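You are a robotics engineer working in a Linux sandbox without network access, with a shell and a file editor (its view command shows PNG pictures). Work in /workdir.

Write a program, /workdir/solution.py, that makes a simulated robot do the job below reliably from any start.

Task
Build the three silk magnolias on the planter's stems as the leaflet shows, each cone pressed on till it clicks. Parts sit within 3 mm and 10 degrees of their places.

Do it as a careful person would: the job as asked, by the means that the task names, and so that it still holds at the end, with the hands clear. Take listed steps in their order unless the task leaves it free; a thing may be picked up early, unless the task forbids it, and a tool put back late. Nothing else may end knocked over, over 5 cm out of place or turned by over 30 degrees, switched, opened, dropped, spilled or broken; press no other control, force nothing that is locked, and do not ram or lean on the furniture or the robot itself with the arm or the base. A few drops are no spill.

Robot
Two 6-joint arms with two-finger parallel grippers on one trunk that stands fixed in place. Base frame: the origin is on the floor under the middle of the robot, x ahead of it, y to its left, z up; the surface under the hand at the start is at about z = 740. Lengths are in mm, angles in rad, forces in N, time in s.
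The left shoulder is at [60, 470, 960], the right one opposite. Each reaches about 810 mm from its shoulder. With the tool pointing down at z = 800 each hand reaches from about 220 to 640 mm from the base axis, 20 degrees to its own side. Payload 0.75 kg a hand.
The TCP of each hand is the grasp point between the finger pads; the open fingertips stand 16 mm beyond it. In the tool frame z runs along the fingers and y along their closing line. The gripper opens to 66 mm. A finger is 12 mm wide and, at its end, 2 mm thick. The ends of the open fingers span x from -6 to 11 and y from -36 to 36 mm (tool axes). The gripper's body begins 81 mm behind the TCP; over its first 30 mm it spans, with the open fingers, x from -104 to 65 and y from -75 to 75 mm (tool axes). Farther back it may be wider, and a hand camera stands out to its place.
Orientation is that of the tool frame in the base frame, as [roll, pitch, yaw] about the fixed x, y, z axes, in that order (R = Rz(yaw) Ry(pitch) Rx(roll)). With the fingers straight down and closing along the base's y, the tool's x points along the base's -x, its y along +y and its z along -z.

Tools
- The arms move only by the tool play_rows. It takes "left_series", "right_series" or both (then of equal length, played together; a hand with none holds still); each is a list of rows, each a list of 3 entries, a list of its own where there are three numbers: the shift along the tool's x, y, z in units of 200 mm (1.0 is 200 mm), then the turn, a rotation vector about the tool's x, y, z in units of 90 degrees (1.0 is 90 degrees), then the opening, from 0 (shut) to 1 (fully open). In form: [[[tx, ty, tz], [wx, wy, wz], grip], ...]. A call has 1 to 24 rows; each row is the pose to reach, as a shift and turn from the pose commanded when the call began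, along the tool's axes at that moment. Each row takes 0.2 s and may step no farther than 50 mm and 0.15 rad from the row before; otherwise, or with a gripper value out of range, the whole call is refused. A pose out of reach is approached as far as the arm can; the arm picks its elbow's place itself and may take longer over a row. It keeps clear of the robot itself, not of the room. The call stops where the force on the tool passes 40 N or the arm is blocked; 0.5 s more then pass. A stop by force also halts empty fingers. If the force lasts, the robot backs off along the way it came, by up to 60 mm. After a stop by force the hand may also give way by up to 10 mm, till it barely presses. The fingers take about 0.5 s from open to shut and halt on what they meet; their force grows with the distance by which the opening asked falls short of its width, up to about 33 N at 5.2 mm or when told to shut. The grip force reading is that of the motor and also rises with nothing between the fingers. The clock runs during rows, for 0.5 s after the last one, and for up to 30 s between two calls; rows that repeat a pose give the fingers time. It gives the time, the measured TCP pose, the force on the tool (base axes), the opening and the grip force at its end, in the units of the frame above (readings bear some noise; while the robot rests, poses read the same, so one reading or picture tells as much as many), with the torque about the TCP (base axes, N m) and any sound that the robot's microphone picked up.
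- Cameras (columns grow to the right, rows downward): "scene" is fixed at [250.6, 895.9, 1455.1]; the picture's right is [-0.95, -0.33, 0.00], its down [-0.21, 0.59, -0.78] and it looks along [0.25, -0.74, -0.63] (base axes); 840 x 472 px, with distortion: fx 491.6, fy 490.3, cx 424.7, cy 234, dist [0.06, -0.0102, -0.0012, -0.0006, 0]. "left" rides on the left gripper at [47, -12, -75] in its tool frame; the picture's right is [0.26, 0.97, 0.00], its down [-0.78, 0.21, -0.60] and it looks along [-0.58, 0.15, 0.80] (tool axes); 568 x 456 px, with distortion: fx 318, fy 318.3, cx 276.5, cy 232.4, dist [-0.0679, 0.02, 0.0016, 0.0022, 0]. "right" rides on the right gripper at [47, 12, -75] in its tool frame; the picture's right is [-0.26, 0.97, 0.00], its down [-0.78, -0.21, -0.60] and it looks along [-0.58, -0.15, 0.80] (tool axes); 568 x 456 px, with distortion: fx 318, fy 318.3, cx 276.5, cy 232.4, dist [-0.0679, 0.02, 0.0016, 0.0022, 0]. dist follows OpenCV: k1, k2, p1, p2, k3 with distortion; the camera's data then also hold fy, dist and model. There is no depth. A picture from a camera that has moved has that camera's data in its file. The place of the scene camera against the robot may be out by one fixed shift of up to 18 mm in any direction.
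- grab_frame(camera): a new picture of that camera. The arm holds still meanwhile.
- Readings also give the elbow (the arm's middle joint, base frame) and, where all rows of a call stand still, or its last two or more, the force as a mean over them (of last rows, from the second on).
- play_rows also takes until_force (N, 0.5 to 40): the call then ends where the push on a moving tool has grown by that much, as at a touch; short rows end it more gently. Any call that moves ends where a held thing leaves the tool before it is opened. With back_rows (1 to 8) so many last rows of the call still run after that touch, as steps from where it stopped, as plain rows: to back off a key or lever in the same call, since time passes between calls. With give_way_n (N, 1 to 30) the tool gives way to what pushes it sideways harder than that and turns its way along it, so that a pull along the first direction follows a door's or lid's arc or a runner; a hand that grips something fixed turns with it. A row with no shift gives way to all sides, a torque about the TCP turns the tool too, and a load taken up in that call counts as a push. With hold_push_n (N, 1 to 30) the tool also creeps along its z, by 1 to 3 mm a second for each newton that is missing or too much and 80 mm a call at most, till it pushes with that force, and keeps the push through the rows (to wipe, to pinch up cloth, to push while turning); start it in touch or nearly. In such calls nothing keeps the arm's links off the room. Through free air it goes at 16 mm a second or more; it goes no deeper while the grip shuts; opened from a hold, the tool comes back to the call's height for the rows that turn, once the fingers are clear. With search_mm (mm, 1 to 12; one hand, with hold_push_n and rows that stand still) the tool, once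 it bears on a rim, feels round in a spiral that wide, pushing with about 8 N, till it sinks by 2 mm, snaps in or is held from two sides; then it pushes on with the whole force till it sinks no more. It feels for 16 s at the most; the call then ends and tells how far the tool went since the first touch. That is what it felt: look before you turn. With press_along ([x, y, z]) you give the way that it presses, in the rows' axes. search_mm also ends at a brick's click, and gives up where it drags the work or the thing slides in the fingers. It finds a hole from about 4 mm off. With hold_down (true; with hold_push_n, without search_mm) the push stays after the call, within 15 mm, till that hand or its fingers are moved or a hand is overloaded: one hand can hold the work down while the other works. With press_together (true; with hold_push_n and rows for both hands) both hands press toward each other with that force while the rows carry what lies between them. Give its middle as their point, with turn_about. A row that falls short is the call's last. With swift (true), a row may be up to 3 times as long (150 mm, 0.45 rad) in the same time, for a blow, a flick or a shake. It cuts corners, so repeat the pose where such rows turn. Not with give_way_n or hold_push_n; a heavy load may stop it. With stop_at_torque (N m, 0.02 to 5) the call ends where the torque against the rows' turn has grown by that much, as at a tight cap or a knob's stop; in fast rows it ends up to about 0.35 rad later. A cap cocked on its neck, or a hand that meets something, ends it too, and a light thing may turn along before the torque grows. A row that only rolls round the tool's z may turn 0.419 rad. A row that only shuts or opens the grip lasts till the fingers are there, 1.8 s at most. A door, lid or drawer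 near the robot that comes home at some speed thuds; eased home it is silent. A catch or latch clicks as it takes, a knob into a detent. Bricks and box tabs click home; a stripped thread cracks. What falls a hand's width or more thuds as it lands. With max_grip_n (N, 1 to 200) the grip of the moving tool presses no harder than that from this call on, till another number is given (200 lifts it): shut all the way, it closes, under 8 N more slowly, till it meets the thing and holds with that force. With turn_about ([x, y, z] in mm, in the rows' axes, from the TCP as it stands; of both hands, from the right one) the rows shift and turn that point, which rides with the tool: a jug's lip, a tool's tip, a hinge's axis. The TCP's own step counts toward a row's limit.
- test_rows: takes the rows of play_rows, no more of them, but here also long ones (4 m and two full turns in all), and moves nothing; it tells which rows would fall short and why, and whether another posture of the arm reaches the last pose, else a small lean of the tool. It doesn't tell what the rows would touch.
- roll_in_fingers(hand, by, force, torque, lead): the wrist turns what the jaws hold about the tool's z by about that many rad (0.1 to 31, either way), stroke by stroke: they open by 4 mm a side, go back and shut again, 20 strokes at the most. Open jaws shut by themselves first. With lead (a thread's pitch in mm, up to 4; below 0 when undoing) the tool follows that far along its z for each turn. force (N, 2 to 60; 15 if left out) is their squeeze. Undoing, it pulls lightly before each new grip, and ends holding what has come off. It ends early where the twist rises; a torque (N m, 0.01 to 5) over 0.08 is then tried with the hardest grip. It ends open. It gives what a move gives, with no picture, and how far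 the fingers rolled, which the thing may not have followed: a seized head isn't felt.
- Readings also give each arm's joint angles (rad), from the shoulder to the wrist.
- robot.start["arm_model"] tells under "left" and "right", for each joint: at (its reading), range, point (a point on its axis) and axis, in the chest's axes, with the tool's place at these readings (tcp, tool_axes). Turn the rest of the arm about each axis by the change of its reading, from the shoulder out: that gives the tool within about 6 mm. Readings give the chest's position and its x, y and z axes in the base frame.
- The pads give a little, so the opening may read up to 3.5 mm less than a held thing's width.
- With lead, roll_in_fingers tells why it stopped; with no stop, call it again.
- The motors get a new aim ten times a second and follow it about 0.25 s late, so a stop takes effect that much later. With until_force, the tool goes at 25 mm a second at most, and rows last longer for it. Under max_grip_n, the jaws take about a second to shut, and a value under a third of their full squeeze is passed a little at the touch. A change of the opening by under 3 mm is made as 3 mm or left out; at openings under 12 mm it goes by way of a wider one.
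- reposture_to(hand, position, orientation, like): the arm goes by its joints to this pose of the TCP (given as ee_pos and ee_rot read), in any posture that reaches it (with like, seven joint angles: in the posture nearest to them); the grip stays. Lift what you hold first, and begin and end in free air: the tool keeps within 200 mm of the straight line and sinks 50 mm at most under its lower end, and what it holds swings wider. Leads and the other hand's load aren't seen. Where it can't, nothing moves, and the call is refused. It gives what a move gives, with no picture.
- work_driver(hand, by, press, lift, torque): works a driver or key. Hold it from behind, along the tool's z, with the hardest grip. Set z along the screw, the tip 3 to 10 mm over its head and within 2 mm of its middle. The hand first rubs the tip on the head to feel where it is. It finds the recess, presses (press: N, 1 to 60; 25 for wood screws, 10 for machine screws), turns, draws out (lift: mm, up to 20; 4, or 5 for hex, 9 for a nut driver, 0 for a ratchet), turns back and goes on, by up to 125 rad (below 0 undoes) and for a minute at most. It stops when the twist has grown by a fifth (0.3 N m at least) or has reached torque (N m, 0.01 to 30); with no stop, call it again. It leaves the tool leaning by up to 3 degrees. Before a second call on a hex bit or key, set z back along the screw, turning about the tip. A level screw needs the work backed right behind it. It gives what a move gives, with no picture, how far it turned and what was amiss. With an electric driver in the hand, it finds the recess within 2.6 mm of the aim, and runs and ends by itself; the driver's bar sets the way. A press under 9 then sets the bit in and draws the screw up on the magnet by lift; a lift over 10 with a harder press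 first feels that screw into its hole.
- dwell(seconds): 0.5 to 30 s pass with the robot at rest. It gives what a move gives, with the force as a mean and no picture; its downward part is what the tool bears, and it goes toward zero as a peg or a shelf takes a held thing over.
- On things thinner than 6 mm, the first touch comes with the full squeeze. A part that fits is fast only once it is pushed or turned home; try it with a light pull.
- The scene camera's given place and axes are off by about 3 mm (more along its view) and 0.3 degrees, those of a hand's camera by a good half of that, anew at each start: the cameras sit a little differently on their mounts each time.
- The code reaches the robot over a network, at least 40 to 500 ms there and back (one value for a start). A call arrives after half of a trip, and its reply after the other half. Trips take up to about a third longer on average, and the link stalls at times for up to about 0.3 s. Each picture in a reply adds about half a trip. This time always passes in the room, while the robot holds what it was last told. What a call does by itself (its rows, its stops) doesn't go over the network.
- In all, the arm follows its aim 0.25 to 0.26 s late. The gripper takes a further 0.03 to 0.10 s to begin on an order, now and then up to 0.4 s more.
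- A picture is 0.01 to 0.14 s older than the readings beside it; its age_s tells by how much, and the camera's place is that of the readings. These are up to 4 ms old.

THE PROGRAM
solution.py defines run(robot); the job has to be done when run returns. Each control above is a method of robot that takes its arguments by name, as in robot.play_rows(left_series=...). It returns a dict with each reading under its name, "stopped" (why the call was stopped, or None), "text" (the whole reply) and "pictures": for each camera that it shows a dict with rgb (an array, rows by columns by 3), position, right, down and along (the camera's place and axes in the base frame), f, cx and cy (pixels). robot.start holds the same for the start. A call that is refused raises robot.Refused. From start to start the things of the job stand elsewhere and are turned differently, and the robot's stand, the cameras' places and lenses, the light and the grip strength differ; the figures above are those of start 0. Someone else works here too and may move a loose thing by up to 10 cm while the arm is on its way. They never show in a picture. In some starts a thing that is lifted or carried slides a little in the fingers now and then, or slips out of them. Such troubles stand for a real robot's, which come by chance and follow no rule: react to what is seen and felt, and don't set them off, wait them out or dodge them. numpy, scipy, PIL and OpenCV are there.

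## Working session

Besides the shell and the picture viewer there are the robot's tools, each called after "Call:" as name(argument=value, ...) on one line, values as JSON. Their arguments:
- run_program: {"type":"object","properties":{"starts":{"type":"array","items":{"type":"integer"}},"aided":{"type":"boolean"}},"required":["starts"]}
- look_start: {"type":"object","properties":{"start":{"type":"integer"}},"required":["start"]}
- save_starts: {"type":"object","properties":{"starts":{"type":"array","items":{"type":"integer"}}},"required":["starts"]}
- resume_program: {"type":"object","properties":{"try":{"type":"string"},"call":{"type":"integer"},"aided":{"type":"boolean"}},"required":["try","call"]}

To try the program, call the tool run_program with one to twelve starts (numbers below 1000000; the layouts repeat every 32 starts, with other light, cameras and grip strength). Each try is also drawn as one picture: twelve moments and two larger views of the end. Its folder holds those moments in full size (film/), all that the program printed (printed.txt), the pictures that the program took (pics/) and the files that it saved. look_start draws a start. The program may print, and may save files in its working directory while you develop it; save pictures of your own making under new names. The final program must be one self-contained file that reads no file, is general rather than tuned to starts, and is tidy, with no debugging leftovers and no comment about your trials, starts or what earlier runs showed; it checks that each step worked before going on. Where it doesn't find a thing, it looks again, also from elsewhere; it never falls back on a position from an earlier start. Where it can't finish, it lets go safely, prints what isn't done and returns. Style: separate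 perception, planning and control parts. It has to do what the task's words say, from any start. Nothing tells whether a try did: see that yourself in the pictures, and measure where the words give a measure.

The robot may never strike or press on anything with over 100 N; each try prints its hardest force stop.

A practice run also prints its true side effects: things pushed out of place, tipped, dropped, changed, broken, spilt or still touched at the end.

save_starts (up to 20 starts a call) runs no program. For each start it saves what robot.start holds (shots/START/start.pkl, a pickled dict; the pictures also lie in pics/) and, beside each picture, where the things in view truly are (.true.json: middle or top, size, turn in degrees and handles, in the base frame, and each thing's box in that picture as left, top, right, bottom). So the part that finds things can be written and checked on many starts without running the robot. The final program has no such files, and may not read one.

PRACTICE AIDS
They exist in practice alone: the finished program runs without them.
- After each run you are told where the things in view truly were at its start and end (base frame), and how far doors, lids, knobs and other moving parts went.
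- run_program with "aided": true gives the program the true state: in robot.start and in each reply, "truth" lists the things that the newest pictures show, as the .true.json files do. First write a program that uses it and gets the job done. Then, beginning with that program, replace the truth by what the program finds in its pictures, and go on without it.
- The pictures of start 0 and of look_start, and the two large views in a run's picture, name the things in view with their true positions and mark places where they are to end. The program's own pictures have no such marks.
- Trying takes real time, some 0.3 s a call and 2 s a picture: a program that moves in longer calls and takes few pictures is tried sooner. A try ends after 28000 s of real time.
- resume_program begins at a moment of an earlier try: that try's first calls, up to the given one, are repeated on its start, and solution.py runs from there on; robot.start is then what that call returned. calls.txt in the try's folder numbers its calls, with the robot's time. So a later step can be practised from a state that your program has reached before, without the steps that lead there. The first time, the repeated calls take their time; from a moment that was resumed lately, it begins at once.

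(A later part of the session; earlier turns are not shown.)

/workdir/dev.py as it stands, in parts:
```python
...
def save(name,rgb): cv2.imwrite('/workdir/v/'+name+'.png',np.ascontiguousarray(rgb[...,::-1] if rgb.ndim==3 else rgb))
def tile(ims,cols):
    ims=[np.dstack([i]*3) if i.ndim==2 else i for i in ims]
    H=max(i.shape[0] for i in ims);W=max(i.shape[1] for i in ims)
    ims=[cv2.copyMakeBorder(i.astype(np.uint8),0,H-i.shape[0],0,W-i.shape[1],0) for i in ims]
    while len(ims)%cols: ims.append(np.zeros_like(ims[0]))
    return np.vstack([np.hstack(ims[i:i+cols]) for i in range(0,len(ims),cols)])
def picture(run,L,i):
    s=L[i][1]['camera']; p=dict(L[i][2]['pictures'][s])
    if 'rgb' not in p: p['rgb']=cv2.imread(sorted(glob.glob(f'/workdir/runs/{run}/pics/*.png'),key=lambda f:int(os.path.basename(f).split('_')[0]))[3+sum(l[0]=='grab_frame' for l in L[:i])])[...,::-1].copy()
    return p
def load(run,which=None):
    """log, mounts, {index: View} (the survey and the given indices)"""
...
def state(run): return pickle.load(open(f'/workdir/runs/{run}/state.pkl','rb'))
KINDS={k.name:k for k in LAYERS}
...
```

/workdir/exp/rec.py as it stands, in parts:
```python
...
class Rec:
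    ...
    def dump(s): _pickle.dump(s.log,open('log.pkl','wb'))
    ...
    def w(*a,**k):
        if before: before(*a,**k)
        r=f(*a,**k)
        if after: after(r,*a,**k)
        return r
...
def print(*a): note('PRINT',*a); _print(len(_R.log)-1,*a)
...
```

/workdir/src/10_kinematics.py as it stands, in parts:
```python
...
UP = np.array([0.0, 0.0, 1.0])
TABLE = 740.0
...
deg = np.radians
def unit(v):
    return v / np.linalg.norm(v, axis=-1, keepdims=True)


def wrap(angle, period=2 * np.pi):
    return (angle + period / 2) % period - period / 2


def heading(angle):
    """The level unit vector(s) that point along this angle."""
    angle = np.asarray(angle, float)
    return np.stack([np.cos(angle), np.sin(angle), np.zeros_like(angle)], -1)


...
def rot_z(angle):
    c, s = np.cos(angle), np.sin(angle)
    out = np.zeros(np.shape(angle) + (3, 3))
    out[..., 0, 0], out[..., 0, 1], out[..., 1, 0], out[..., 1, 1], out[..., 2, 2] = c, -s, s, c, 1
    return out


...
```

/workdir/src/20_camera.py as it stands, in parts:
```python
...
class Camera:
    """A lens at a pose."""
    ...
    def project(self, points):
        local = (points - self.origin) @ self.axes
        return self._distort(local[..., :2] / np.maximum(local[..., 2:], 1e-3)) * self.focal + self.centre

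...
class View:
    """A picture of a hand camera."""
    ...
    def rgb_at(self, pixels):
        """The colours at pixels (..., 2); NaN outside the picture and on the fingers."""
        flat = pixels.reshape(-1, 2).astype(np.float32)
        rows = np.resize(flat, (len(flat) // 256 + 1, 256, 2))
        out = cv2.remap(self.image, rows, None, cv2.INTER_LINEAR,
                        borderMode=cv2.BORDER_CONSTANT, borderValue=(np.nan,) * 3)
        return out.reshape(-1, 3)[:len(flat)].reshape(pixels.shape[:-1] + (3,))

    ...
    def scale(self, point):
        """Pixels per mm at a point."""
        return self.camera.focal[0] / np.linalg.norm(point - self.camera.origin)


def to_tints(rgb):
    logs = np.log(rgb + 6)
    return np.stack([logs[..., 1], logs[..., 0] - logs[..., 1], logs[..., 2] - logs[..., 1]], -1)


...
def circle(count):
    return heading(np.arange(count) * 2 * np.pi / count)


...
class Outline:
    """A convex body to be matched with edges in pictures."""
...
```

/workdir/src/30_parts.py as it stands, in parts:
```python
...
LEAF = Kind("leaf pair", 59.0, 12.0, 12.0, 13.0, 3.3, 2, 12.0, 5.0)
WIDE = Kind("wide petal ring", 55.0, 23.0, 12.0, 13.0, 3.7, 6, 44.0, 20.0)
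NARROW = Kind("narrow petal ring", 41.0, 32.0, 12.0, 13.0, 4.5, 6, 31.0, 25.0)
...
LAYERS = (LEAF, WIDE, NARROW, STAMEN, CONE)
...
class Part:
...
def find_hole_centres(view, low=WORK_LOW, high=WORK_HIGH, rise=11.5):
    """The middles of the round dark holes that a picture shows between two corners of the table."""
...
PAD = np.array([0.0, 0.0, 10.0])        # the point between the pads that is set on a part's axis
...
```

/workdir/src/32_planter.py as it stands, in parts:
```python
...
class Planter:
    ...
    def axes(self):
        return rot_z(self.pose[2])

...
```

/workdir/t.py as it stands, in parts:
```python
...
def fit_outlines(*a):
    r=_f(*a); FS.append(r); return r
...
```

```bash
cd /workdir && export OMP_NUM_THREADS=1 OPENBLAS_NUM_THREADS=1; cat > t1.py <<'E'
from dev import *
ims=[]
for run,idx in (('019_start5',[335,338,437]),('019_start13',[283,286,298])):
    L=pickle.load(open(f'runs/{run}/log.pkl','rb'))
    for i in idx:
        print(run,i,L[i][0])
        if L[i][0]=='grab_frame': ims.append(picture(run,L,i)['rgb'])
save('a',tile(ims,3))
E
python3 t1.py; cat src/20_camera.py | sed -n 1,305p
```

```text
019_start5 335 grab_frame
019_start5 338 grab_frame
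019_start5 437 grab_frame
019_start13 283 grab_frame
019_start13 286 grab_frame
019_start13 298 grab_frame

# =============================================================================
# Perception: cameras and their calibration
# =============================================================================

class Mount:
    """What is known of how an arm and its camera differ from what the readings say."""

    # How large the errors may be: joint offsets, camera shift and turn, shoulder shift and lean.
    LEEWAY = np.array([0.02, 0.008, 0.012, 0.04, 0.04, 0.04, 2, 2, 2.5, 0.003, 0.003, 0.002,
                       4, 3, 3, 0.005, 0.006])

    def __init__(self, side, start):
        self.side = side
        self.nominal = Chain(SHOULDER[side])
        self.pairs = []
        self.cast = np.zeros(3)         # the camera's colour cast, as light, red and blue
        self.errors = np.zeros(len(self.LEEWAY))
        self.compare(start["pictures"][side], *read_pose(start, side))

    def compare(self, picture, position, axes):
        """Fits how the pose that comes with a picture relates to the pose read for the tool:
        by a part that rides with the tool (the seat) and a small one fixed in the room."""
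        self.pairs.append((position, axes, np.array(picture["position"]), picture_axes(picture)))
        positions, tools, places, cameras = map(np.array, zip(*self.pairs))
        first = tools[0].T @ cameras[0]
        terms = np.concatenate([tools, np.broadcast_to(np.eye(3), tools.shape)], 2).reshape(-1, 6)
        solver = np.linalg.solve(terms.T @ terms + np.diag([0, 0, 0, 0.05, 0.05, 0.05]), terms.T)
        shift = solver @ (places - positions).ravel()
        twist = solver @ log_rot(cameras @ np.swapaxes(tools @ first, 1, 2)).ravel()
        self.given_place, self.room_shift = shift[:3], shift[3:]
        self.given_axes, self.room_turn = rot_vec(twist[:3]) @ first, rot_vec(twist[3:])

    def reading_of(self, picture):
        """The joint readings at which a picture was taken."""
        axes = self.room_turn.T @ picture_axes(picture) @ self.given_axes.T
        place = picture["position"] - self.room_shift
        return self.nominal.inverse(place - axes @ self.given_place, axes)

    @property
    def offsets(self):
        return self.errors[:6]

    @property
    def place(self):
        return self.given_place + self.errors[6:9]

    @property
    def axes(self):
        return rot_vec(self.errors[9:12]) @ self.given_axes

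    @property
    def chain(self):
        return Chain(SHOULDER[self.side] + self.errors[12:15], rot_vec([*self.errors[15:], 0.0]))

    def camera_pose(self, readings):
        position, axes = self.chain.forward(readings + self.offsets)
        return position + axes @ self.place, axes @ self.axes


def read_pose(reply, side):
    return (np.array(reply[side + "_ee_pos"], float),
            Rotation.from_euler("xyz", reply[side + "_ee_rot"]).as_matrix())


def picture_axes(picture):
    u, _, v = np.linalg.svd(np.array([picture["right"], picture["down"], picture["along"]]).T)
    return u @ v


class Camera:
    """A lens at a pose."""

    def __init__(self, picture, origin=None, axes=None):
        self.origin = np.array(picture["position"], float) if origin is None else origin
        self.axes = picture_axes(picture) if axes is None else axes
        self.focal = np.array([picture["f"], picture.get("fy", picture["f"])])
        self.centre = np.array([picture["cx"], picture["cy"]])
        self.distortion = np.array(picture.get("dist", np.zeros(5)), float)

    def _distort(self, xy):
        k1, k2, p1, p2, k3 = self.distortion
        x, y = xy[..., 0], xy[..., 1]
        r2 = np.minimum(x * x + y * y, 3.0)
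        gain = 1 + r2 * (k1 + r2 * (k2 + r2 * k3))
        return np.stack([x * gain + 2 * p1 * x * y + p2 * (r2 + 2 * x * x),
                         y * gain + p1 * (r2 + 2 * y * y) + 2 * p2 * x * y], -1)

    def project(self, points):
        local = (points - self.origin) @ self.axes
        return self._distort(local[..., :2] / np.maximum(local[..., 2:], 1e-3)) * self.focal + self.centre

    def ray(self, pixels):
        seen = (np.asarray(pixels, float) - self.centre) / self.focal
        xy = seen.copy()
        for _ in range(8):
            xy += seen - self._distort(xy)
        return unit(np.concatenate([xy, np.ones_like(xy[..., :1])], -1) @ self.axes.T)

    def at_height(self, pixels, z):
        ray = self.ray(pixels)
        return self.origin + ray * ((z - self.origin[2]) / ray[..., 2])[..., None]


def good_sight(origin, points):
    """Whether points are near enough, and seen steeply enough, to make out parts there."""
    line = origin - points
    distance = np.linalg.norm(line, axis=-1)
    return (distance < 540) & (line[..., 2] > 0.65 * distance)


class View:
    """A picture of a hand camera."""

    # The corners of one finger in tool axes, with y counted from its inner face.
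    FINGER = np.array([[7, 0, 16.5], [-6.5, 0, 16.5], [7, 3, 16.5], [-22.5, 7, -59], [16, 4, -30],
                       [26, 8, -45], [-17.5, 53, -60], [18, 34, -36], [22, 48, -60]])

    def __init__(self, picture, mount, opening):
        self.picture, self.mount = picture, mount
        self.image = cv2.GaussianBlur(np.asarray(picture["rgb"], np.float32), (0, 0), 0.6)
        self.locate()
        fingers = np.zeros(self.image.shape[:2], np.uint8)
        own = Camera(picture, mount.place, mount.axes)
        for sign in (1, -1):
            corners = own.project((self.FINGER + [0, opening / 2, 0]) * [1, sign, 1])
            cv2.fillConvexPoly(fingers, cv2.convexHull(corners.astype(np.int32)), 1)
        near = cv2.dilate(fingers, np.ones((13, 13), np.uint8)) > 0
        dark = near & (self.image.max(2) < 70) & (np.ptp(self.image, axis=2) < 14) & (opening > 30)
        covered = cv2.erode(fingers, np.ones((9, 9), np.uint8)) | dark
        self.image[cv2.dilate(covered, np.ones((3, 3), np.uint8)) > 0] = np.nan

    def locate(self):
        """Works out the camera's pose under the present calibration."""
        self.reading = self.mount.reading_of(self.picture)
        self.hand = self.mount.chain.forward(self.reading + self.mount.offsets)
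        self.camera = Camera(self.picture, *self.mount.camera_pose(self.reading))

    def rgb_at(self, pixels):
        """The colours at pixels (..., 2); NaN outside the picture and on the fingers."""
        flat = pixels.reshape(-1, 2).astype(np.float32)
        rows = np.resize(flat, (len(flat) // 256 + 1, 256, 2))
        out = cv2.remap(self.image, rows, None, cv2.INTER_LINEAR,
                        borderMode=cv2.BORDER_CONSTANT, borderValue=(np.nan,) * 3)
        return out.reshape(-1, 3)[:len(flat)].reshape(pixels.shape[:-1] + (3,))

    def tints(self, points):
        """Light, redness and blueness (three arrays) where points (..., 3) show."""
        return np.moveaxis(to_tints(self.rgb_at(self.camera.project(points))) - self.mount.cast, -1, 0)

    def scale(self, point):
        """Pixels per mm at a point."""
        return self.camera.focal[0] / np.linalg.norm(point - self.camera.origin)


def to_tints(rgb):
    logs = np.log(rgb + 6)
    return np.stack([logs[..., 1], logs[..., 0] - logs[..., 1], logs[..., 2] - logs[..., 1]], -1)


WOOD = np.array([0.29, -0.39])      # redness and blueness of the table under neutral light


def balance_colours(mount, views):
    """Takes the camera's colour cast from the table, the commonest colour in its pictures."""
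    tints = np.concatenate([to_tints(view.image[::3, ::3]).reshape(-1, 3) for view in views])
    tints = tints[tints[:, 0] > 3.9, 1:]
    centre = WOOD
    for reach in (0.2, 0.14, 0.1, 0.07, 0.07):
        centre = np.median(tints[np.linalg.norm(tints - centre, axis=1) < reach], axis=0)
    mount.cast[1:] = centre - WOOD


def is_wood(tints):
    return (abs(tints[1] - WOOD[0]) < 0.11) & (abs(tints[2] - WOOD[1] + 0.02) < 0.17)


def is_green(tints):
    return (tints[1] < 0.04) & (tints[1] + tints[2] < -0.42)


def is_leaf(tints):
    return is_green(tints) & (tints[1] < -0.25)


def is_cream(tints):
    return (abs(tints[1] - 0.055) < 0.115) & (tints[2] > -0.5) & (tints[2] < -0.085) & (tints[0] > 4.1)


def is_pink(tints):
    return (tints[1] > 0.2) & (tints[2] > -0.14)


def is_yellow(tints):
    return (tints[1] > 0.08) & (tints[1] < 0.42) & (tints[2] < -0.68)


def darkness(rgb):
    return -rgb.mean(-1)


def greenness(rgb):
    return to_tints(rgb) @ [0, -40, -12]


def blueness(rgb):
    return to_tints(rgb) @ [0, -20, 20]


def circle(count):
    return heading(np.arange(count) * 2 * np.pi / count)


def level_grid(low, high, step, z):
    xs, ys = np.arange(low[0], high[0], step), np.arange(low[1], high[1], step)
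    return np.stack(np.meshgrid(xs, ys, [z], indexing="ij"), -1)[:, :, 0]


def lathe(profile, count=20):
    """The points of a body of revolution about z, from (radius, height) pairs."""
    return np.concatenate([circle(count) * radius + UP * z for radius, z in profile])


@dataclass
class Outline:
    """A convex body to be matched with edges in pictures."""
    cloud: np.ndarray
    contrast: object = None         # colours -> a value that is higher inside; None for any edge
    shown: object = None            # (view, points) -> which of the points can be seen


def trace_outline(view, outline, reach, spacing):
    """Seeks edges across a body's outline.

    Returns how to blend the cloud's points into the places that were tried, the outline's
    normals there, the edges' offsets in pixels and their strengths (0 if none, NaN if hidden)."""
    pixels = view.camera.project(outline.cloud)
    hull = cv2.convexHull(pixels.astype(np.float32), returnPoints=False)[:, 0]
    after = np.roll(hull, -1)
    sides = pixels[after] - pixels[hull]
    lengths = np.linalg.norm(sides, axis=1) + 1e-9
    ends = np.cumsum(lengths)
    count = int(np.clip(ends[-1] / spacing, 24, 160))
    along = (np.arange(count) + 0.5) * ends[-1] / count
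    side = np.searchsorted(ends, along)
    share = 1 - (ends[side] - along) / lengths[side]
    blend = np.zeros((count, len(pixels)))
    blend[np.arange(count), hull[side]] += 1 - share
    blend[np.arange(count), after[side]] += share
    points = blend @ outline.cloud
    normals = (sides / lengths[:, None])[side] @ [[0, -1], [1, 0]]
    steps = np.arange(-reach - 1, reach + 1.01, 0.5)
    rgb = view.rgb_at(view.camera.project(points)[:, None] + normals[:, None] * steps[:, None])
    if outline.contrast is None:
        drop = np.linalg.norm(rgb[:, :-2] - rgb[:, 2:], axis=2)
    else:
        drop = outline.contrast(rgb[:, :-2]) - outline.contrast(rgb[:, 2:])
    hidden = np.isnan(drop).any(1)
    if outline.shown is not None:
        hidden |= ~outline.shown(view, points)
    drop, steps = np.nan_to_num(drop), steps[1:-1]
    best = np.argmax(drop[:, 1:-1] * np.exp(-0.3 * (steps[1:-1] / reach) ** 2), axis=1) + 1
    low, top, high = (drop[np.arange(count), best + k] for k in (-1, 0, 1))
    offsets = steps[best] + 0.25 * np.clip((low - high) / np.minimum(low + high - 2 * top, -1e-6), -1, 1)
    strengths = np.where((top >= low) & (top >= high), np.maximum(top, 0), 0)
    return blend, normals, offsets, np.where(hidden, np.nan, strengths)


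@dataclass
class Fit:
    values: np.ndarray
    found: float            # how many of the places tried have an edge on the outline
    tried: int

    @property
    def share(self):
        return self.found / max(self.tried, 1)


def fit_outlines(views, model, guess, leeway, reaches=(3, 2, 2), spacing=3.0, edge=6.0):
    """Adjusts the values of model(values) -> [Outline] till the outlines lie on edges."""
    values, leeway = np.array(guess, float), np.array(leeway, float)
    for reach in reaches:
        outlines = model(values)
        nudged = [model(values + step) for step in np.diag(leeway * 1e-3)]
        slopes, offsets, strengths = [], [], []
        for view in views:
            for k, outline in enumerate(outlines):
                blend, normals, offset, strength = trace_outline(view, outline, reach, spacing)
                clouds = np.array([outline.cloud] + [other[k].cloud for other in nudged])
                moved = (view.camera.project(blend @ clouds) * normals).sum(2)
                slopes.append((moved[1:] - moved[0]).T * 1e3)
                offsets.append(offset)
                strengths.append(strength)
        slopes, offsets, strengths = map(np.concatenate, (slopes, offsets, strengths))
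        trust = np.nan_to_num(strengths ** 2 / (strengths ** 2 + edge ** 2))
        step = np.zeros(len(values))
        for tolerance in (reach / 2, reach / 4, 0.5, 0.5):
            weights = trust / (1 + ((offsets - slopes @ step) / tolerance) ** 2) ** 1.5
            normal = (slopes.T * weights) @ slopes + np.eye(len(values))
            step = np.linalg.solve(normal, (slopes.T * weights) @ offsets + (guess - values) / leeway)
        values = values + step * leeway
    on_edge = (abs(offsets - slopes @ step) < 1) & (strengths > edge)
    return Fit(values, on_edge.sum(), np.isfinite(strengths).sum())
```

View /workdir/v/a.png

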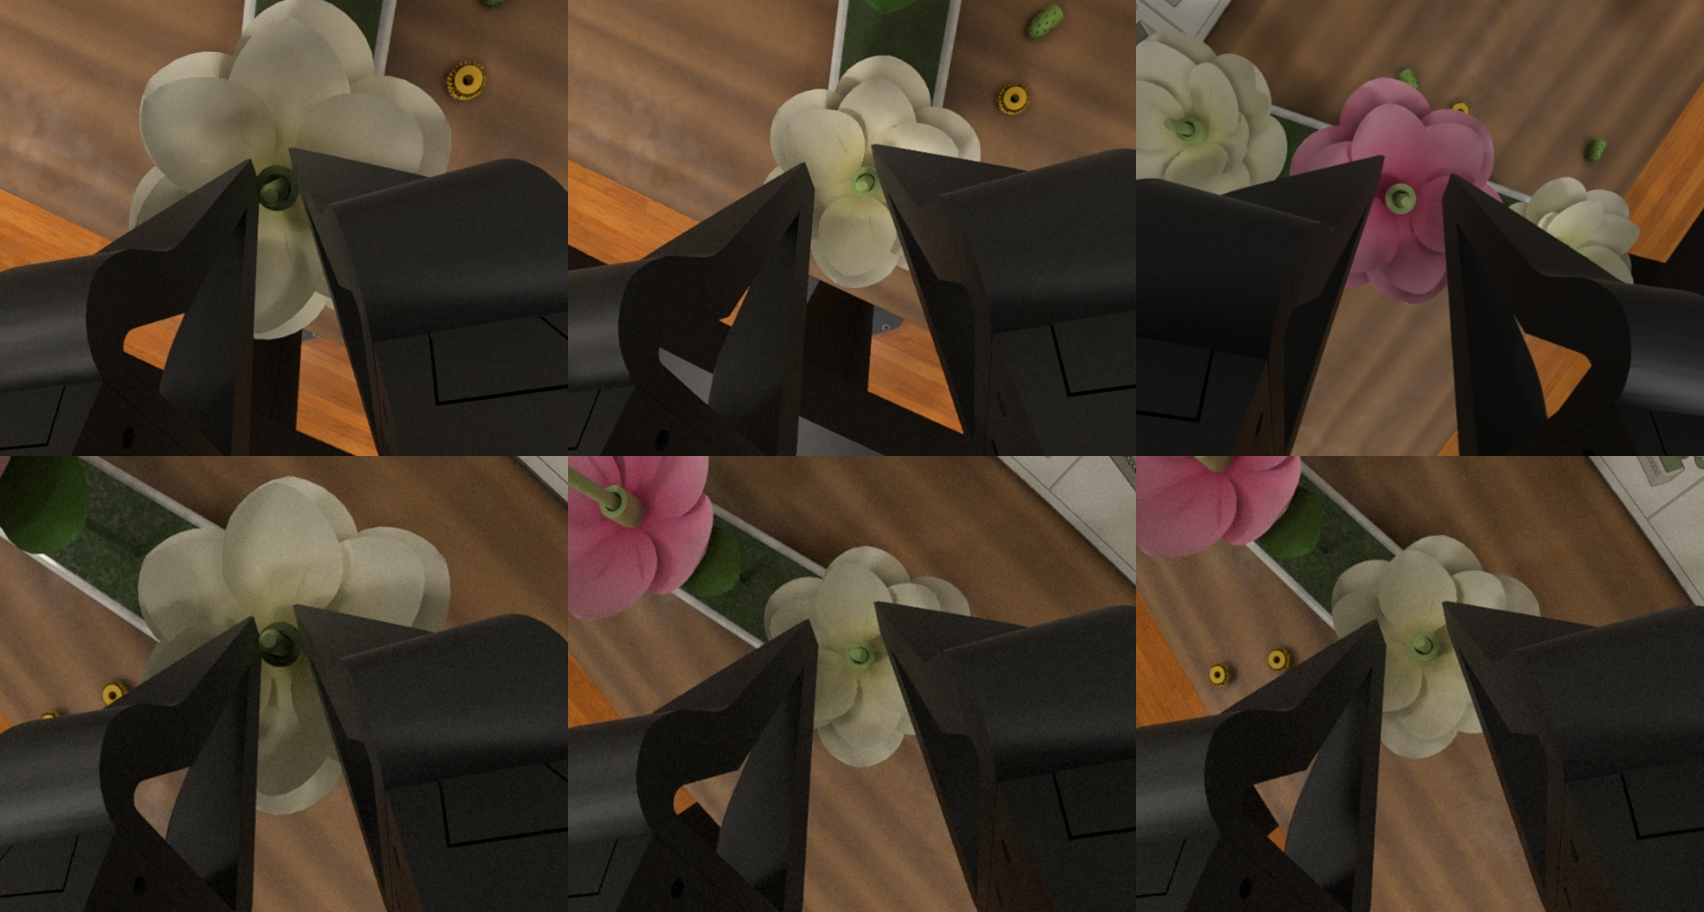

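```bash
cd /workdir && export OMP_NUM_THREADS=1 OPENBLAS_NUM_THREADS=1; cat > mkring.py <<'E'
from dev import *
import re
out=[]
for d in sorted(glob.glob('runs/01[6789]_*')):
    run=d[5:]
    if not os.path.exists(d+'/state.pkl'): continue
    notes=[l for l in open(d+'/notes.txt') if l[0].isdigit()]
    want={};cur=None
    for l in notes:
        if 'MOVE' in l: cur=l
        if cur and re.search('petal|leaf',cur) and (' refind' in l or ' turn' in l): want[int(l.split()[0])]=('table' if 'refind' in l else 'pin',cur)
    L,M,V=load(run,set(want))
    for i,(where,mv) in want.items():
        if i not in V or not V[i].truth: continue
        v=V[i]; name='narrow petal ring' if 'narrow' in mv else 'wide petal ring' if 'wide' in mv else 'leaf pair'
        T=[t for t in v.truth if t['name']==name]
        if not T: continue
        pad=v.hand[0]+v.hand[1]@PAD
        t=min(T,key=lambda t:np.linalg.norm((t['centre']-pad)[:2]))
        if np.linalg.norm((t['centre']-pad)[:2])>20 or t['tilt']>3: continue
        out.append(dict(run=run,i=i,where=where,name=name,pink='pink' in mv,t=t,picture=v.picture,errors=v.mount.errors.copy(),cam=(v.camera.origin,v.camera.axes),image=v.image.astype(np.float16),hand=v.hand,cast=v.mount.cast.copy(),side=v.mount.side))
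    print(run,len(out),flush=True)
for o in out: o['picture']={k:v for k,v in o['picture'].items() if k!='rgb'}
pickle.dump(out,open('rings.pkl','wb'))
E
time python3 mkring.py | tail -3; ls -la rings.pkl; df -h /workdir | tail -1
```

```text
019_start3 384
019_start30 408
019_start5 432
-rw-r--r-- 1 agent agent 671883318 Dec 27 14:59 rings.pkl
/dev/vda        252G  4.5G   77G   6% /
real	1m5.076s
user	1m0.583s
sys	0m3.463s
```

```bash
cd /workdir && export OMP_NUM_THREADS=1 OPENBLAS_NUM_THREADS=1; cat > rg.py <<'E'
from dev import *
class FM: pass
def mk(o):
    v=View.__new__(View); v.image=o['image'].astype(np.float32); v.camera=Camera(o['picture'],*o['cam']); v.hand=o['hand']; v.mount=FM(); v.mount.cast=o['cast']; v.mount.side=o['side']; v.picture=dict(rgb=np.nan_to_num(v.image).astype(np.uint8)); return v
def rings(f='rings2.pkl'): return pickle.load(open(f,'rb'))
E
cat > t1.py <<'E'
from rg import *
R=pickle.load(open('rings.pkl','rb')); keep=[]
from collections import Counter
print(Counter((o['name'],o['where']) for o in R))
for o in R:
    v=mk(o); t=o['t']; k=KINDS[o['name']]
    if o['where']=='table':
        z=TABLE+12; c=find_hole_centres(v,np.array(t['centre'])-16,np.array(t['centre'])+16,12)
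        if not c: continue
        c=min(c,key=lambda c:np.linalg.norm((c-t['centre'])[:2]))
    else:
        base={LEAF:861-6,WIDE:878-11,NARROW:895-16}[k]
        z=(855 if t['centre'][2]<{LEAF:880,WIDE:900,NARROW:915}[k] else 900)+12*(LAYERS.index(k)+1)
        pad=v.hand[0]+v.hand[1]@PAD; g=np.r_[pad[:2],z]
        fits=[fit_outlines([v],lambda w:[Outline(g+circle(32)*7.05+[w[0],w[1],0]),Outline(g+circle(32)*3.6+[w[0],w[1],0])],[a,b],[3,3],(4,3,2),2.0,3.0) for a in (-4,-2,0,2,4) for b in (-4,-2,0,2,4)]
        f=max(fits,key=lambda f:f.found); c=g+[*f.values,0]; o['share']=f.share
    o['top']=c; keep.append(o)
pickle.dump(keep,open('rings2.pkl','wb'))
print(Counter((o['name'],o['where']) for o in keep), np.percentile([o['share'] for o in keep if 'share' in o],[5,25,50,75]))
E
python3 t1.py; rm rings.pkl
cat > t2.py <<'E'
from rg import *
R=[o for o in rings() if o['name']==sys.argv[1]+' petal ring']
rs=np.arange(10,60,0.7); th=np.radians(np.arange(0,360,1.0)); zs=np.arange(0,36,1.0)
P=rs[:,None,None,None]*heading(th)[None,:,None,:]+UP*zs[None,None,:,None]
S=np.zeros(P.shape[:3]);N=S.copy()
for o in R:
    v=mk(o); g=np.log(v.image+6); gx=cv2.Sobel(g,cv2.CV_32F,1,0)/8; gy=cv2.Sobel(g,cv2.CV_32F,0,1)/8
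    m=np.sqrt((gx**2+gy**2).sum(2,keepdims=True)); v.image=np.repeat(np.tanh(m/0.06),3,2)
    e=v.rgb_at(v.camera.project(o['top']-UP*12+P@rot_z(deg(o['t']['yaw'])).T))[...,0]
    ok=np.isfinite(e); S+=np.nan_to_num(e); N+=ok
S=S.reshape(len(rs),3,120,-1).sum(1);N=N.reshape(len(rs),3,120,-1).sum(1); E=S/np.maximum(N,1)
np.save('E_'+sys.argv[1],E)
mx=E.max(2); az=zs[E.argmax(2)]
a=cv2.applyColorMap(np.clip((mx-.2)/.7*255,0,255).astype(np.uint8),cv2.COLORMAP_INFERNO)[...,::-1]; b=cv2.applyColorMap((az*7).astype(np.uint8),cv2.COLORMAP_JET)[...,::-1]*(mx>.45)[...,None]
save('a',cv2.resize(np.hstack([a,b.astype(np.uint8)])[::-1],None,fx=6,fy=8,interpolation=cv2.INTER_NEAREST))
E
time python3 t2.py narrow
```

```text
Counter({('narrow petal ring', 'table'): 105, ('leaf pair', 'table'): 77, ('narrow petal ring', 'pin'): 69, ('wide petal ring', 'table'): 67, ('wide petal ring', 'pin'): 59, ('leaf pair', 'pin'): 55})
Counter({('narrow petal ring', 'table'): 105, ('leaf pair', 'table'): 77, ('narrow petal ring', 'pin'): 69, ('wide petal ring', 'table'): 67, ('wide petal ring', 'pin'): 59, ('leaf pair', 'pin'): 55}) [0.46 0.54 0.6  0.66]
real	0m32.535s
user	0m30.153s
sys	0m3.670s
```

View /workdir/v/a.png

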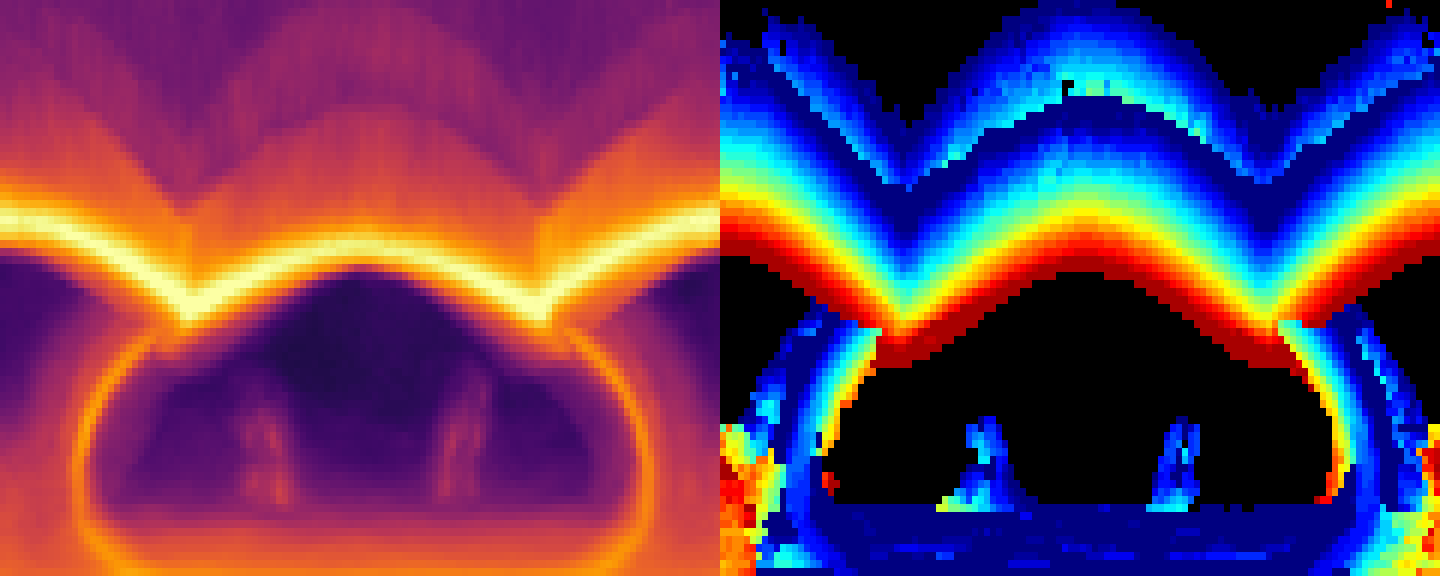

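```bash
cd /workdir && export OMP_NUM_THREADS=1 OPENBLAS_NUM_THREADS=1; cat > t3.py <<'E'
import numpy as np,sys
from scipy import ndimage
E=np.load(f'E_{sys.argv[1]}.npy'); rs=np.arange(10,60,0.7); zs=np.arange(0,36,1.0)
E=ndimage.gaussian_filter(E,(0.5,1,0.7),mode='wrap')
for c in (0,60):
  print('petal',c)
  for d in range(0,33,4):
    e=(E[:,(c+d)%120]+E[:,(c-d)%120])/2; e=e*(rs>24)[:,None]; i,j=np.unravel_index(e.argmax(),e.shape); print(d,'r %.1f z %.0f e %.2f'%(rs[i],zs[j],e[i,j]))
for i in range(8,40,3):
    e=(E[i,[(60+d)%120 for d in range(30,55)]]+E[i,[(60-d)%120 for d in range(30,55)]])/2; a,j=np.unravel_index(e.argmax(),e.shape); print('r %.1f th %d z %.0f e %.2f'%(rs[i],30+a,zs[j],e[a,j]))
E
python3 t3.py narrow; python3 t2.py wide; python3 t3.py wide
```

```text
petal 0
0 r 40.8 z 30 e 0.84
4 r 40.8 z 29 e 0.83
8 r 40.1 z 28 e 0.81
12 r 39.4 z 27 e 0.80
16 r 38.7 z 24 e 0.81
20 r 37.3 z 23 e 0.82
24 r 35.9 z 21 e 0.83
28 r 34.5 z 18 e 0.85
32 r 33.1 z 22 e 0.86
petal 60
0 r 38.7 z 31 e 0.81
4 r 38.0 z 32 e 0.80
8 r 38.0 z 30 e 0.80
12 r 37.3 z 29 e 0.81
16 r 36.6 z 27 e 0.81
20 r 35.2 z 26 e 0.82
24 r 34.5 z 23 e 0.84
28 r 33.1 z 22 e 0.86
32 r 34.5 z 18 e 0.85
r 15.6 th 47 z 5 e 0.67
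r 17.7 th 48 z 6 e 0.66
r 19.8 th 48 z 7 e 0.66
r 21.9 th 47 z 9 e 0.67
r 24.0 th 45 z 11 e 0.67
r 26.1 th 43 z 13 e 0.66
r 28.2 th 40 z 15 e 0.65
r 30.3 th 31 z 32 e 0.67
r 32.4 th 30 z 23 e 0.83
r 34.5 th 31 z 17 e 0.86
r 36.6 th 38 z 22 e 0.83
petal 0
0 r 55.5 z 22 e 0.86
4 r 55.5 z 21 e 0.86
8 r 55.5 z 19 e 0.84
12 r 54.1 z 19 e 0.83
16 r 52.7 z 19 e 0.82
20 r 52.0 z 16 e 0.81
24 r 49.9 z 15 e 0.82
28 r 47.1 z 15 e 0.83
32 r 45.7 z 17 e 0.84
petal 60
0 r 52.7 z 23 e 0.86
4 r 52.7 z 22 e 0.86
8 r 52.0 z 22 e 0.85
12 r 51.3 z 21 e 0.83
16 r 50.6 z 20 e 0.82
20 r 49.2 z 19 e 0.83
24 r 47.8 z 18 e 0.83
28 r 45.7 z 17 e 0.84
32 r 47.1 z 15 e 0.83
r 15.6 th 43 z 4 e 0.64
r 17.7 th 45 z 5 e 0.59
r 19.8 th 45 z 6 e 0.60
r 21.9 th 44 z 7 e 0.61
r 24.0 th 44 z 6 e 0.61
r 26.1 th 43 z 8 e 0.60
r 28.2 th 42 z 9 e 0.58
r 30.3 th 42 z 8 e 0.57
r 32.4 th 41 z 10 e 0.56
r 34.5 th 40 z 9 e 0.53
r 36.6 th 38 z 13 e 0.52
```

```bash
cd /workdir && export OMP_NUM_THREADS=1 OPENBLAS_NUM_THREADS=1; cat > t4.py <<'E'
from rg import *
RIM={NARROW:([(0,40.8,29.5),(14,39.1,26),(28,34.4,18.5)],[(0,38.4,31.3),(14,37,28.3),(28,33,22),(40,28.2,15),(47,21.5,8.7)]),
     WIDE:([(0,55.7,21.5),(14,53.6,19),(28,47.3,15)],[(0,52.7,23),(14,51,20.5),(28,45.7,17),(38,36.6,12),(43,26,8)])}
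from scipy.interpolate import CubicSpline
def rims(kind):
    out=[]
    for k in range(6):
        a=np.array(RIM[kind][k%2],float); a=np.r_[a[:0:-1]*[-1,1,1],a]
        s=np.linspace(0,len(a)-1,4*len(a)); c=CubicSpline(np.arange(len(a)),a)
        pts=[]
        for e in (0,0.02):
            th,r,z=c(s+e).T; pts.append(heading(deg(th+60*k))*r[:,None]+UP*z[:,None])
        out.append(np.stack(pts))
    return np.concatenate(out,1)
def turn_(v,part,K=0.06,sh=1.5,w=1.3):
    yaws=deg(np.arange(-60,60)); 
    P=np.einsum('yij,enj->eyni',rot_z(yaws),rims(part.kind))@part.axes.T+part.origin
    px=v.camera.project(P); n=unit(px[1]-px[0])@[[0,-1],[1,0]]*w
    best=[]
    for d in product(np.arange(-2,3)*sh*v.scale(part.origin)/1.0,repeat=2) if sh else [(0,0)]:
        e=np.tanh(np.linalg.norm(to_tints(v.rgb_at(px[0]+d+n))-to_tints(v.rgb_at(px[0]+d-n)),axis=-1)/K)
        ok=np.isfinite(e); e=np.nan_to_num(e)
        best.append((e.sum(1)+0.4*20)/(ok.sum(1)+20))
    s=np.max(best,0); s=ndimage.gaussian_filter1d(s,0.7,mode='wrap'); i=s.argmax()
    far=abs(wrap(yaws-yaws[i],deg(60)))>deg(6)
    return wrap(yaws[i],deg(60)),s[i],s[i]-s[far].max()
if __name__=='__main__':
  rng=np.random.default_rng(0); A=rings()
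  for name in ('narrow','wide'):
   for where in ('pin','table'):
    R=[o for o in A if o['name']==name+' petal ring' and o['where']==where][:70]
    for K,sh,noise in ((0.06,0,0),(0.1,0,0),(0.1,0.8,0),(0.1,0.8,1.0),(0.15,0.8,1.0)):
        res=[]; t0=time.time()
        for o in R:
            v=mk(o); p=Part(KINDS[o['name']],o['pink'],o['top']-UP*12+rng.normal(0,1,3)*noise*[1,1,1],rot_z(deg(o['t']['yaw'])))
            res.append(turn_(v,p,K,sh))
        res=np.array(res); e=np.degrees(res[:,0])
        print(name,where,K,sh,noise,'err',np.percentile(abs(e),[50,90,100]),(abs(e)>3.5).sum(),'score',np.percentile(res[:,1],[0,10,50]),'margin',np.percentile(res[:,2],[0,10,50]),'%.2fs'%((time.time()-t0)/len(R)),flush=True)
E
python3 t4.py
```

```text
narrow pin 0.06 0 0 err [ 1.  1. 10.] 1 score [0.54 0.62 0.73] margin [0.01 0.12 0.22] 0.02s
narrow pin 0.1 0 0 err [ 0.  1. 10.] 1 score [0.44 0.5  0.63] margin [0.01 0.14 0.23] 0.02s
narrow pin 0.1 0.8 0 err [0. 1. 8.] 1 score [0.45 0.52 0.64] margin [0.02 0.11 0.18] 0.06s
narrow pin 0.1 0.8 1.0 err [1. 1. 9.] 1 score [0.43 0.47 0.6 ] margin [0.   0.04 0.14] 0.05s
narrow pin 0.15 0.8 1.0 err [ 1.   1.2 18. ] 5 score [0.34 0.4  0.51] margin [0.   0.04 0.13] 0.05s
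narrow table 0.06 0 0 err [0. 1. 1.] 0 score [0.79 0.84 0.87] margin [0.19 0.22 0.26] 0.02s
narrow table 0.1 0 0 err [0. 1. 1.] 0 score [0.74 0.8  0.82] margin [0.27 0.29 0.34] 0.02s
narrow table 0.1 0.8 0 err [0. 1. 1.] 0 score [0.74 0.8  0.83] margin [0.18 0.2  0.26] 0.06s
narrow table 0.1 0.8 1.0 err [0. 1. 1.] 0 score [0.61 0.74 0.81] margin [0.08 0.17 0.24] 0.06s
narrow table 0.15 0.8 1.0 err [0. 1. 1.] 0 score [0.57 0.68 0.77] margin [0.11 0.2  0.27] 0.07s
wide pin 0.06 0 0 err [ 1.  1. 15.] 4 score [0.47 0.67 0.78] margin [0.   0.23 0.31] 0.02s
wide pin 0.1 0 0 err [0. 1. 6.] 4 score [0.38 0.57 0.72] margin [0.   0.24 0.34] 0.02s
wide pin 0.1 0.8 0 err [ 0.  1. 17.] 4 score [0.4  0.59 0.73] margin [0.   0.23 0.3 ] 0.08s
wide pin 0.1 0.8 1.0 err [ 0.  1. 18.] 4 score [0.4  0.5  0.71] margin [0.   0.11 0.26] 0.07s
wide pin 0.15 0.8 1.0 err [1. 2. 9.] 4 score [0.35 0.45 0.62] margin [0.   0.1  0.27] 0.07s
wide table 0.06 0 0 err [0. 1. 1.] 0 score [0.77 0.8  0.82] margin [0.23 0.27 0.32] 0.02s
wide table 0.1 0 0 err [0. 1. 1.] 0 score [0.73 0.75 0.78] margin [0.3  0.32 0.37] 0.02s
wide table 0.1 0.8 0 err [0. 1. 1.] 0 score [0.74 0.75 0.78] margin [0.27 0.29 0.32] 0.05s
wide table 0.1 0.8 1.0 err [0. 1. 1.] 0 score [0.64 0.73 0.77] margin [0.19 0.26 0.3 ] 0.05s
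wide table 0.15 0.8 1.0 err [0. 1. 2.] 0 score [0.52 0.64 0.73] margin [0.1  0.25 0.31] 0.07s
```

```bash
cd /workdir && sed -E 's/array\(|\)//g; s/  +/ /g' runs/019_start30/notes.txt | awk '$1>=95 && $1<=135' | cut -c1-190; echo; sed -E 's/array\(|\)//g; s/  +/ /g' runs/019_start14/notes.txt | cut -c1-170 | head -110
```

```text
98 184 grip 12.4 [443.3 -13.5 751.2]
100 186 hold ([ 0.4, 0.5, -0.9], '0.1' w 12.4 TRUE d[-7. -3. -0.] yaw-1 tilt0
104 198 hold ([ 0., -0., 0.], '0.0' w 12.4 TRUE d[-7. -4. -0.] yaw-3 tilt0
106 200 pin [-0.6 -0.4]
112 207 sink [-0.4 -0. -4.9] elbow 1.24
112 207 entered [-0.4 -0. -4.9] pinerr [-0.63 0.41 0. ]
113 210 lower [ 0.6 -0.6 0.3]
116 215 turn -24 [] TRUE d[-6. -5. 75.] yaw-4 tilt1
123 224 grip 21.2 [532.3 134.8 864.3]
125 229 lower [-0.4 0.7 -1.8]
127 233 EVENT stopped in row 9 (left hand: the held thing left the tool; the commanded pose is now the measured one None
127 233 PRINT the left arm was stopped: stopped in row 9 (left hand: the held thing left the tool; the commanded pose is now the measured one
129 241 EVENT None thud
129 241 PRINT the left arm was stopped: out of reach
131 248 MOVE leaf pair [ 610. -234.] right [85. 25.] -> -1 1.4
133 252 refind ([0.5, 0.7], '0' TRUE d[-10. -5. 0.] yaw-1 tilt0

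42 63 calibrated 82 [0.13 0.3 ]
42 63 planter 18 [510.82 -20.2 3.07] 1222 0.84 [([513.0, -22.0, 847.0], -5.0, 0]
42 63 SHIFT left 1 [ 2.25 29.92 0. ] [510.82 -20.2 3.07] [511.22 -4.21 2.95]
47 102 grip 5.4 [386.5 -11. 898.8]
48 104 push 3.5 [386.6 -11. 898.9] [-3.7, 2.2, 0.8]
50 106 push 5.5 [388.2 -7.9 902. ] [-3.5, 5.9, -14.9]
51 108 push 7.5 [388.5 -8.2 902.7] [-0.2, 1.5, -12.2]
52 109 push 9.5 [388.9 -8.3 903.3] [-2.2, 4.8, -14.6]
55 114 push 0.0 [386.1 15.5 899.2] [4.4, -6.7, -7.1]
57 117 shifted [508.84 -5.88 2.97]
60 124 look left [ 463. 60. 1139.] missing []
63 132 look right [ 449. -53. 1080.] missing []
66 141 look left [ 401. 110. 1136.] missing []
69 148 look right [ 387. -155. 1120.] missing []
69 148 planter 4 [508.73 -6.35 2.96] 533 0.87 [([511.0, -8.0, 847.0], -11.0, 0]
69 148 SHIFT right -1 [-33.57 -39.71 -0. ] [508.73 -6.35 2.96] [481.08 -24.53 2.78]
75 180 grip 5.8 [631. -28.2 898.6]
76 181 push 3.5 [631.1 -28.1 898.5] [6.5, 2.3, 2.5]
78 184 push 5.5 [630.2 -29.7 899.3] [1.7, 2.2, -11.9]
79 185 push 7.5 [629.2 -27.8 901.3] [1.0, 0.3, -12.0]
80 186 push 9.5 [628.9 -25.5 903.5] [-2.7, -0.7, -14.2]
81 188 EVENT stopped in row 3 (right hand: the force on the tool passed its limit at 40 N (the readings are from after the stop; the commanded pose is now the measured on
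82 190 PRINT the right arm was stopped: stopped in row 3 (right hand: the force on the tool passed its limit at 40 N (the readings are from after the stop; the commanded 
87 200 look left [ 461. 62. 1136.] missing []
90 209 look right [ 457. -62. 1139.] missing []
93 216 look left [ 407. 119. 1134.] missing []
96 224 look right [ 395. -112. 1139.] missing []
96 224 planter 4 [509.73 -9.31 2.94] 541 0.87 [([512.0, -11.0, 847.0], -12.0, 0]
96 224 SHIFT right -1 [-34.45 -38.95 -0. ] [509.73 -9.31 2.94] [481.68 -26.87 2.76]
104 256 grip 5.8 [630. -35.2 900.4]
105 257 push 3.5 [630. -35.1 900.4] [-0.4, 1.0, -2.7]
107 260 push 5.5 [629.5 -36.2 900.6] [1.0, 1.6, -7.1]
108 261 push 7.5 [629.3 -36. 901.3] [-1.0, 1.7, -8.0]
109 262 push 9.5 [627.7 -31.9 905.5] [2.4, 1.5, -13.7]
110 264 EVENT stopped in row 3 (right hand: the force on the tool passed its limit at 40 N (the readings are from after the stop; the commanded pose is now the measured o
111 266 PRINT the right arm was stopped: stopped in row 3 (right hand: the force on the tool passed its limit at 40 N (the readings are from after the stop; the commanded
116 276 look left [ 463. 60. 1136.] missing []
119 285 look right [ 450. -54. 1078.] missing []
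122 293 look left [ 403. 110. 1135.] missing []
125 301 look right [ 385. -158. 1119.] missing []
125 301 planter 4 [510.09 -12.97 2.91] 509 0.83 [([512.0, -15.0, 847.0], -14.0, 0]
125 301 SHIFT right -1 [-35.5 -38. -0. ] [510.09 -12.97 2.91] [481.58 -29.75 2.73]
130 323 grip 5.4 [630.8 -41.1 897.6]
131 324 push 3.5 [630.8 -41.1 897.6] [-11.0, -6.7, -0.3]
133 327 push 5.5 [629.9 -42.5 898.3] [-5.8, -2.0, -14.0]
134 328 push 7.5 [629.5 -40.1 900.1] [12.7, 6.7, -12.1]
135 329 push 9.5 [629.4 -39.8 900.4] [7.2, 5.5, -14.9]
136 330 push 11.5 [629.2 -38.9 901.2] [-2.6, -0.5, -15.6]
137 332 EVENT stopped in row 4 (right hand: the force on the tool passed its limit at 40 N (the readings are from after the stop; the commanded pose is now the measured o
138 334 PRINT the right arm was stopped: stopped in row 4 (right hand: the force on the tool passed its limit at 40 N (the readings are from after the stop; the commanded
143 347 look right [ 449. -54. 1077.] missing []
146 356 look left [ 462. 60. 1134.] missing []
149 364 look right [ 387. -157. 1118.] missing []
152 372 look left [ 401. 110. 1133.] missing []
152 372 planter 4 [510.53 -15.46 2.9 ] 531 0.86 [([513.0, -17.0, 847.0], -15.0, 0]
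153 385 SHIFT right -1 [-36.11 -37.42 -0. ] [510.53 -15.46 2.9 ] [481.74 -31.78 2.72]
157 394 grip 5.4 [630.4 -45.7 898.4]
158 395 push 3.5 [630.4 -45.7 898.5] [-14.6, -7.6, 0.0]
160 398 push 5.5 [630. -46.6 899.3] [2.6, 0.5, -12.7]
161 399 push 7.5 [629.1 -45. 901. ] [-2.4, 0.1, -13.8]
162 400 push 9.5 [628.5 -42.7 903.5] [4.1, 2.4, -13.0]
163 401 EVENT stopped in row 3 (right hand: the force on the tool passed its limit at 40 N (the readings are from after the stop; the commanded pose is now the measured o
164 402 PRINT the right arm was stopped: stopped in row 3 (right hand: the force on the tool passed its limit at 40 N (the readings are from after the stop; the commanded
169 415 look right [ 452. -52. 1079.] missing []
172 424 look left [ 464. 58. 1129.] missing []
175 432 look right [ 386. -158. 1118.] missing []
178 439 look left [ 403. 109. 1130.] missing []
178 439 planter 4 [511.12 -18.38 2.88] 521 0.84 [([513.0, -20.0, 847.0], -16.0, 0]
179 451 SHIFT right -1 [-36.85 -36.69 -0. ] [511.12 -18.38 2.88] [482.01 -34.13 2.7 ]
186 463 grip 5.4 [630.8 -50.3 899. ]
187 465 push 3.5 [630.8 -50.3 898.9] [3.3, 1.2, 2.3]
189 468 push 5.5 [629.7 -50. 900.8] [22.1, 12.6, -9.1]
190 469 push 7.5 [629.7 -50.1 900.9] [24.9, 16.4, -10.4]
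191 470 push 9.5 [629.6 -49.7 901.3] [-1.0, -0.8, -15.2]
192 471 push 11.5 [628.6 -46.8 904.8] [11.9, 7.2, -13.3]
193 472 EVENT stopped in row 2 (right hand: the force on the tool passed its limit at 40 N (the readings are from after the stop; the commanded pose is now the measured o
194 474 PRINT the right arm was stopped: stopped in row 2 (right hand: the force on the tool passed its limit at 40 N (the readings are from after the stop; the commanded
199 487 look right [ 451. -53. 1075.] missing []
202 496 look left [ 463. 59. 1125.] missing []
205 504 look right [ 386. -156. 1119.] missing []
208 512 look left [ 402. 109. 1126.] missing []
208 512 planter 4 [511.46 -20.03 2.87] 544 0.88 [([513.0, -22.0, 847.0], -16.0, 0]
209 524 SHIFT right -1 [-14.04 -50.07 -0. ] [511.46 -20.03 2.87] [506.18 -47.57 2.67]
216 536 grip 5.8 [630.1 -54.5 896. ]
217 537 push 3.5 [630.1 -54.9 895.9] [21.6, 12.1, 0.4]
219 540 push 5.5 [628.4 -55.4 898.4] [5.3, 2.8, -11.9]
220 541 push 7.5 [627.6 -50. 902.1] [19.5, 12.1, -9.0]
221 542 EVENT stopped in row 3 (right hand: the force on the tool passed its limit at 40 N (the readings are from after the stop; the commanded pose is now the measured o
222 544 PRINT the right arm was stopped: stopped in row 3 (right hand: the force on the tool passed its limit at 40 N (the readings are from after the stop; the commanded
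227 557 look right [ 450. -53. 1076.] missing []
230 566 look left [ 464. 57. 1120.] missing []
233 574 look right [ 385. -156. 1116.] missing []
236 581 look left [ 405. 111. 1122.] missing []
236 581 planter 4 [511.27 -22.16 2.85] 528 0.85 [([513.0, -24.0, 847.0], -17.0, 0]
237 586 MOVE leaf pair [ 625. -234.] right [95. 25.] -> 1 0.6
239 590 refind ([-0. , -0.5], '0' TRUE d[ 0. -2. 0.] yaw-1 tilt0
245 598 grip 12.6 [ 624.6 -234.2 752.2]
247 601 hold ([ 0.6, 0. , -0.8], '-0.1' w 12.6 TRUE d[-0. -3. 0.] yaw-1 tilt0
249 606 hold ([0., 0., 0.], '0.0' w 12.6 TRUE d[ 3. -0. -0.] yaw-2 tilt0
254 611 pin [-0.2 0.2]
256 614 sink [-0.1 -0.3 -8.6] elbow 1.19
256 614 entered [-0.1 -0.3 -8.6] pinerr [-0.24 -0.34 0. ]
257 617 lower [ 0. -0.2 -0.5]
260 621 turn 0 [] TRUE d[ 3. -1. 0.] yaw-2 tilt0
261 627 MOVE leaf pair [547. 300.] left [25. 0.] -> [320. 170.] 9.5
263 631 refind ([ 0.8, -0.1], '0' TRUE d[ 4. -2. 0.] yaw-1 tilt0
269 638 grip 11.9 [548.4 301.1 748.1]
271 640 hold ([1.2, 0.3, 0.3], '0.7' w 11.9 TRUE d[ 5. -1. 0.] yaw2 tilt1
274 649 lower [-3.9 2.7 -0.9]
277 656 MOVE leaf pair [316. 173.] right [255. 40.] -> -1 5.8
```

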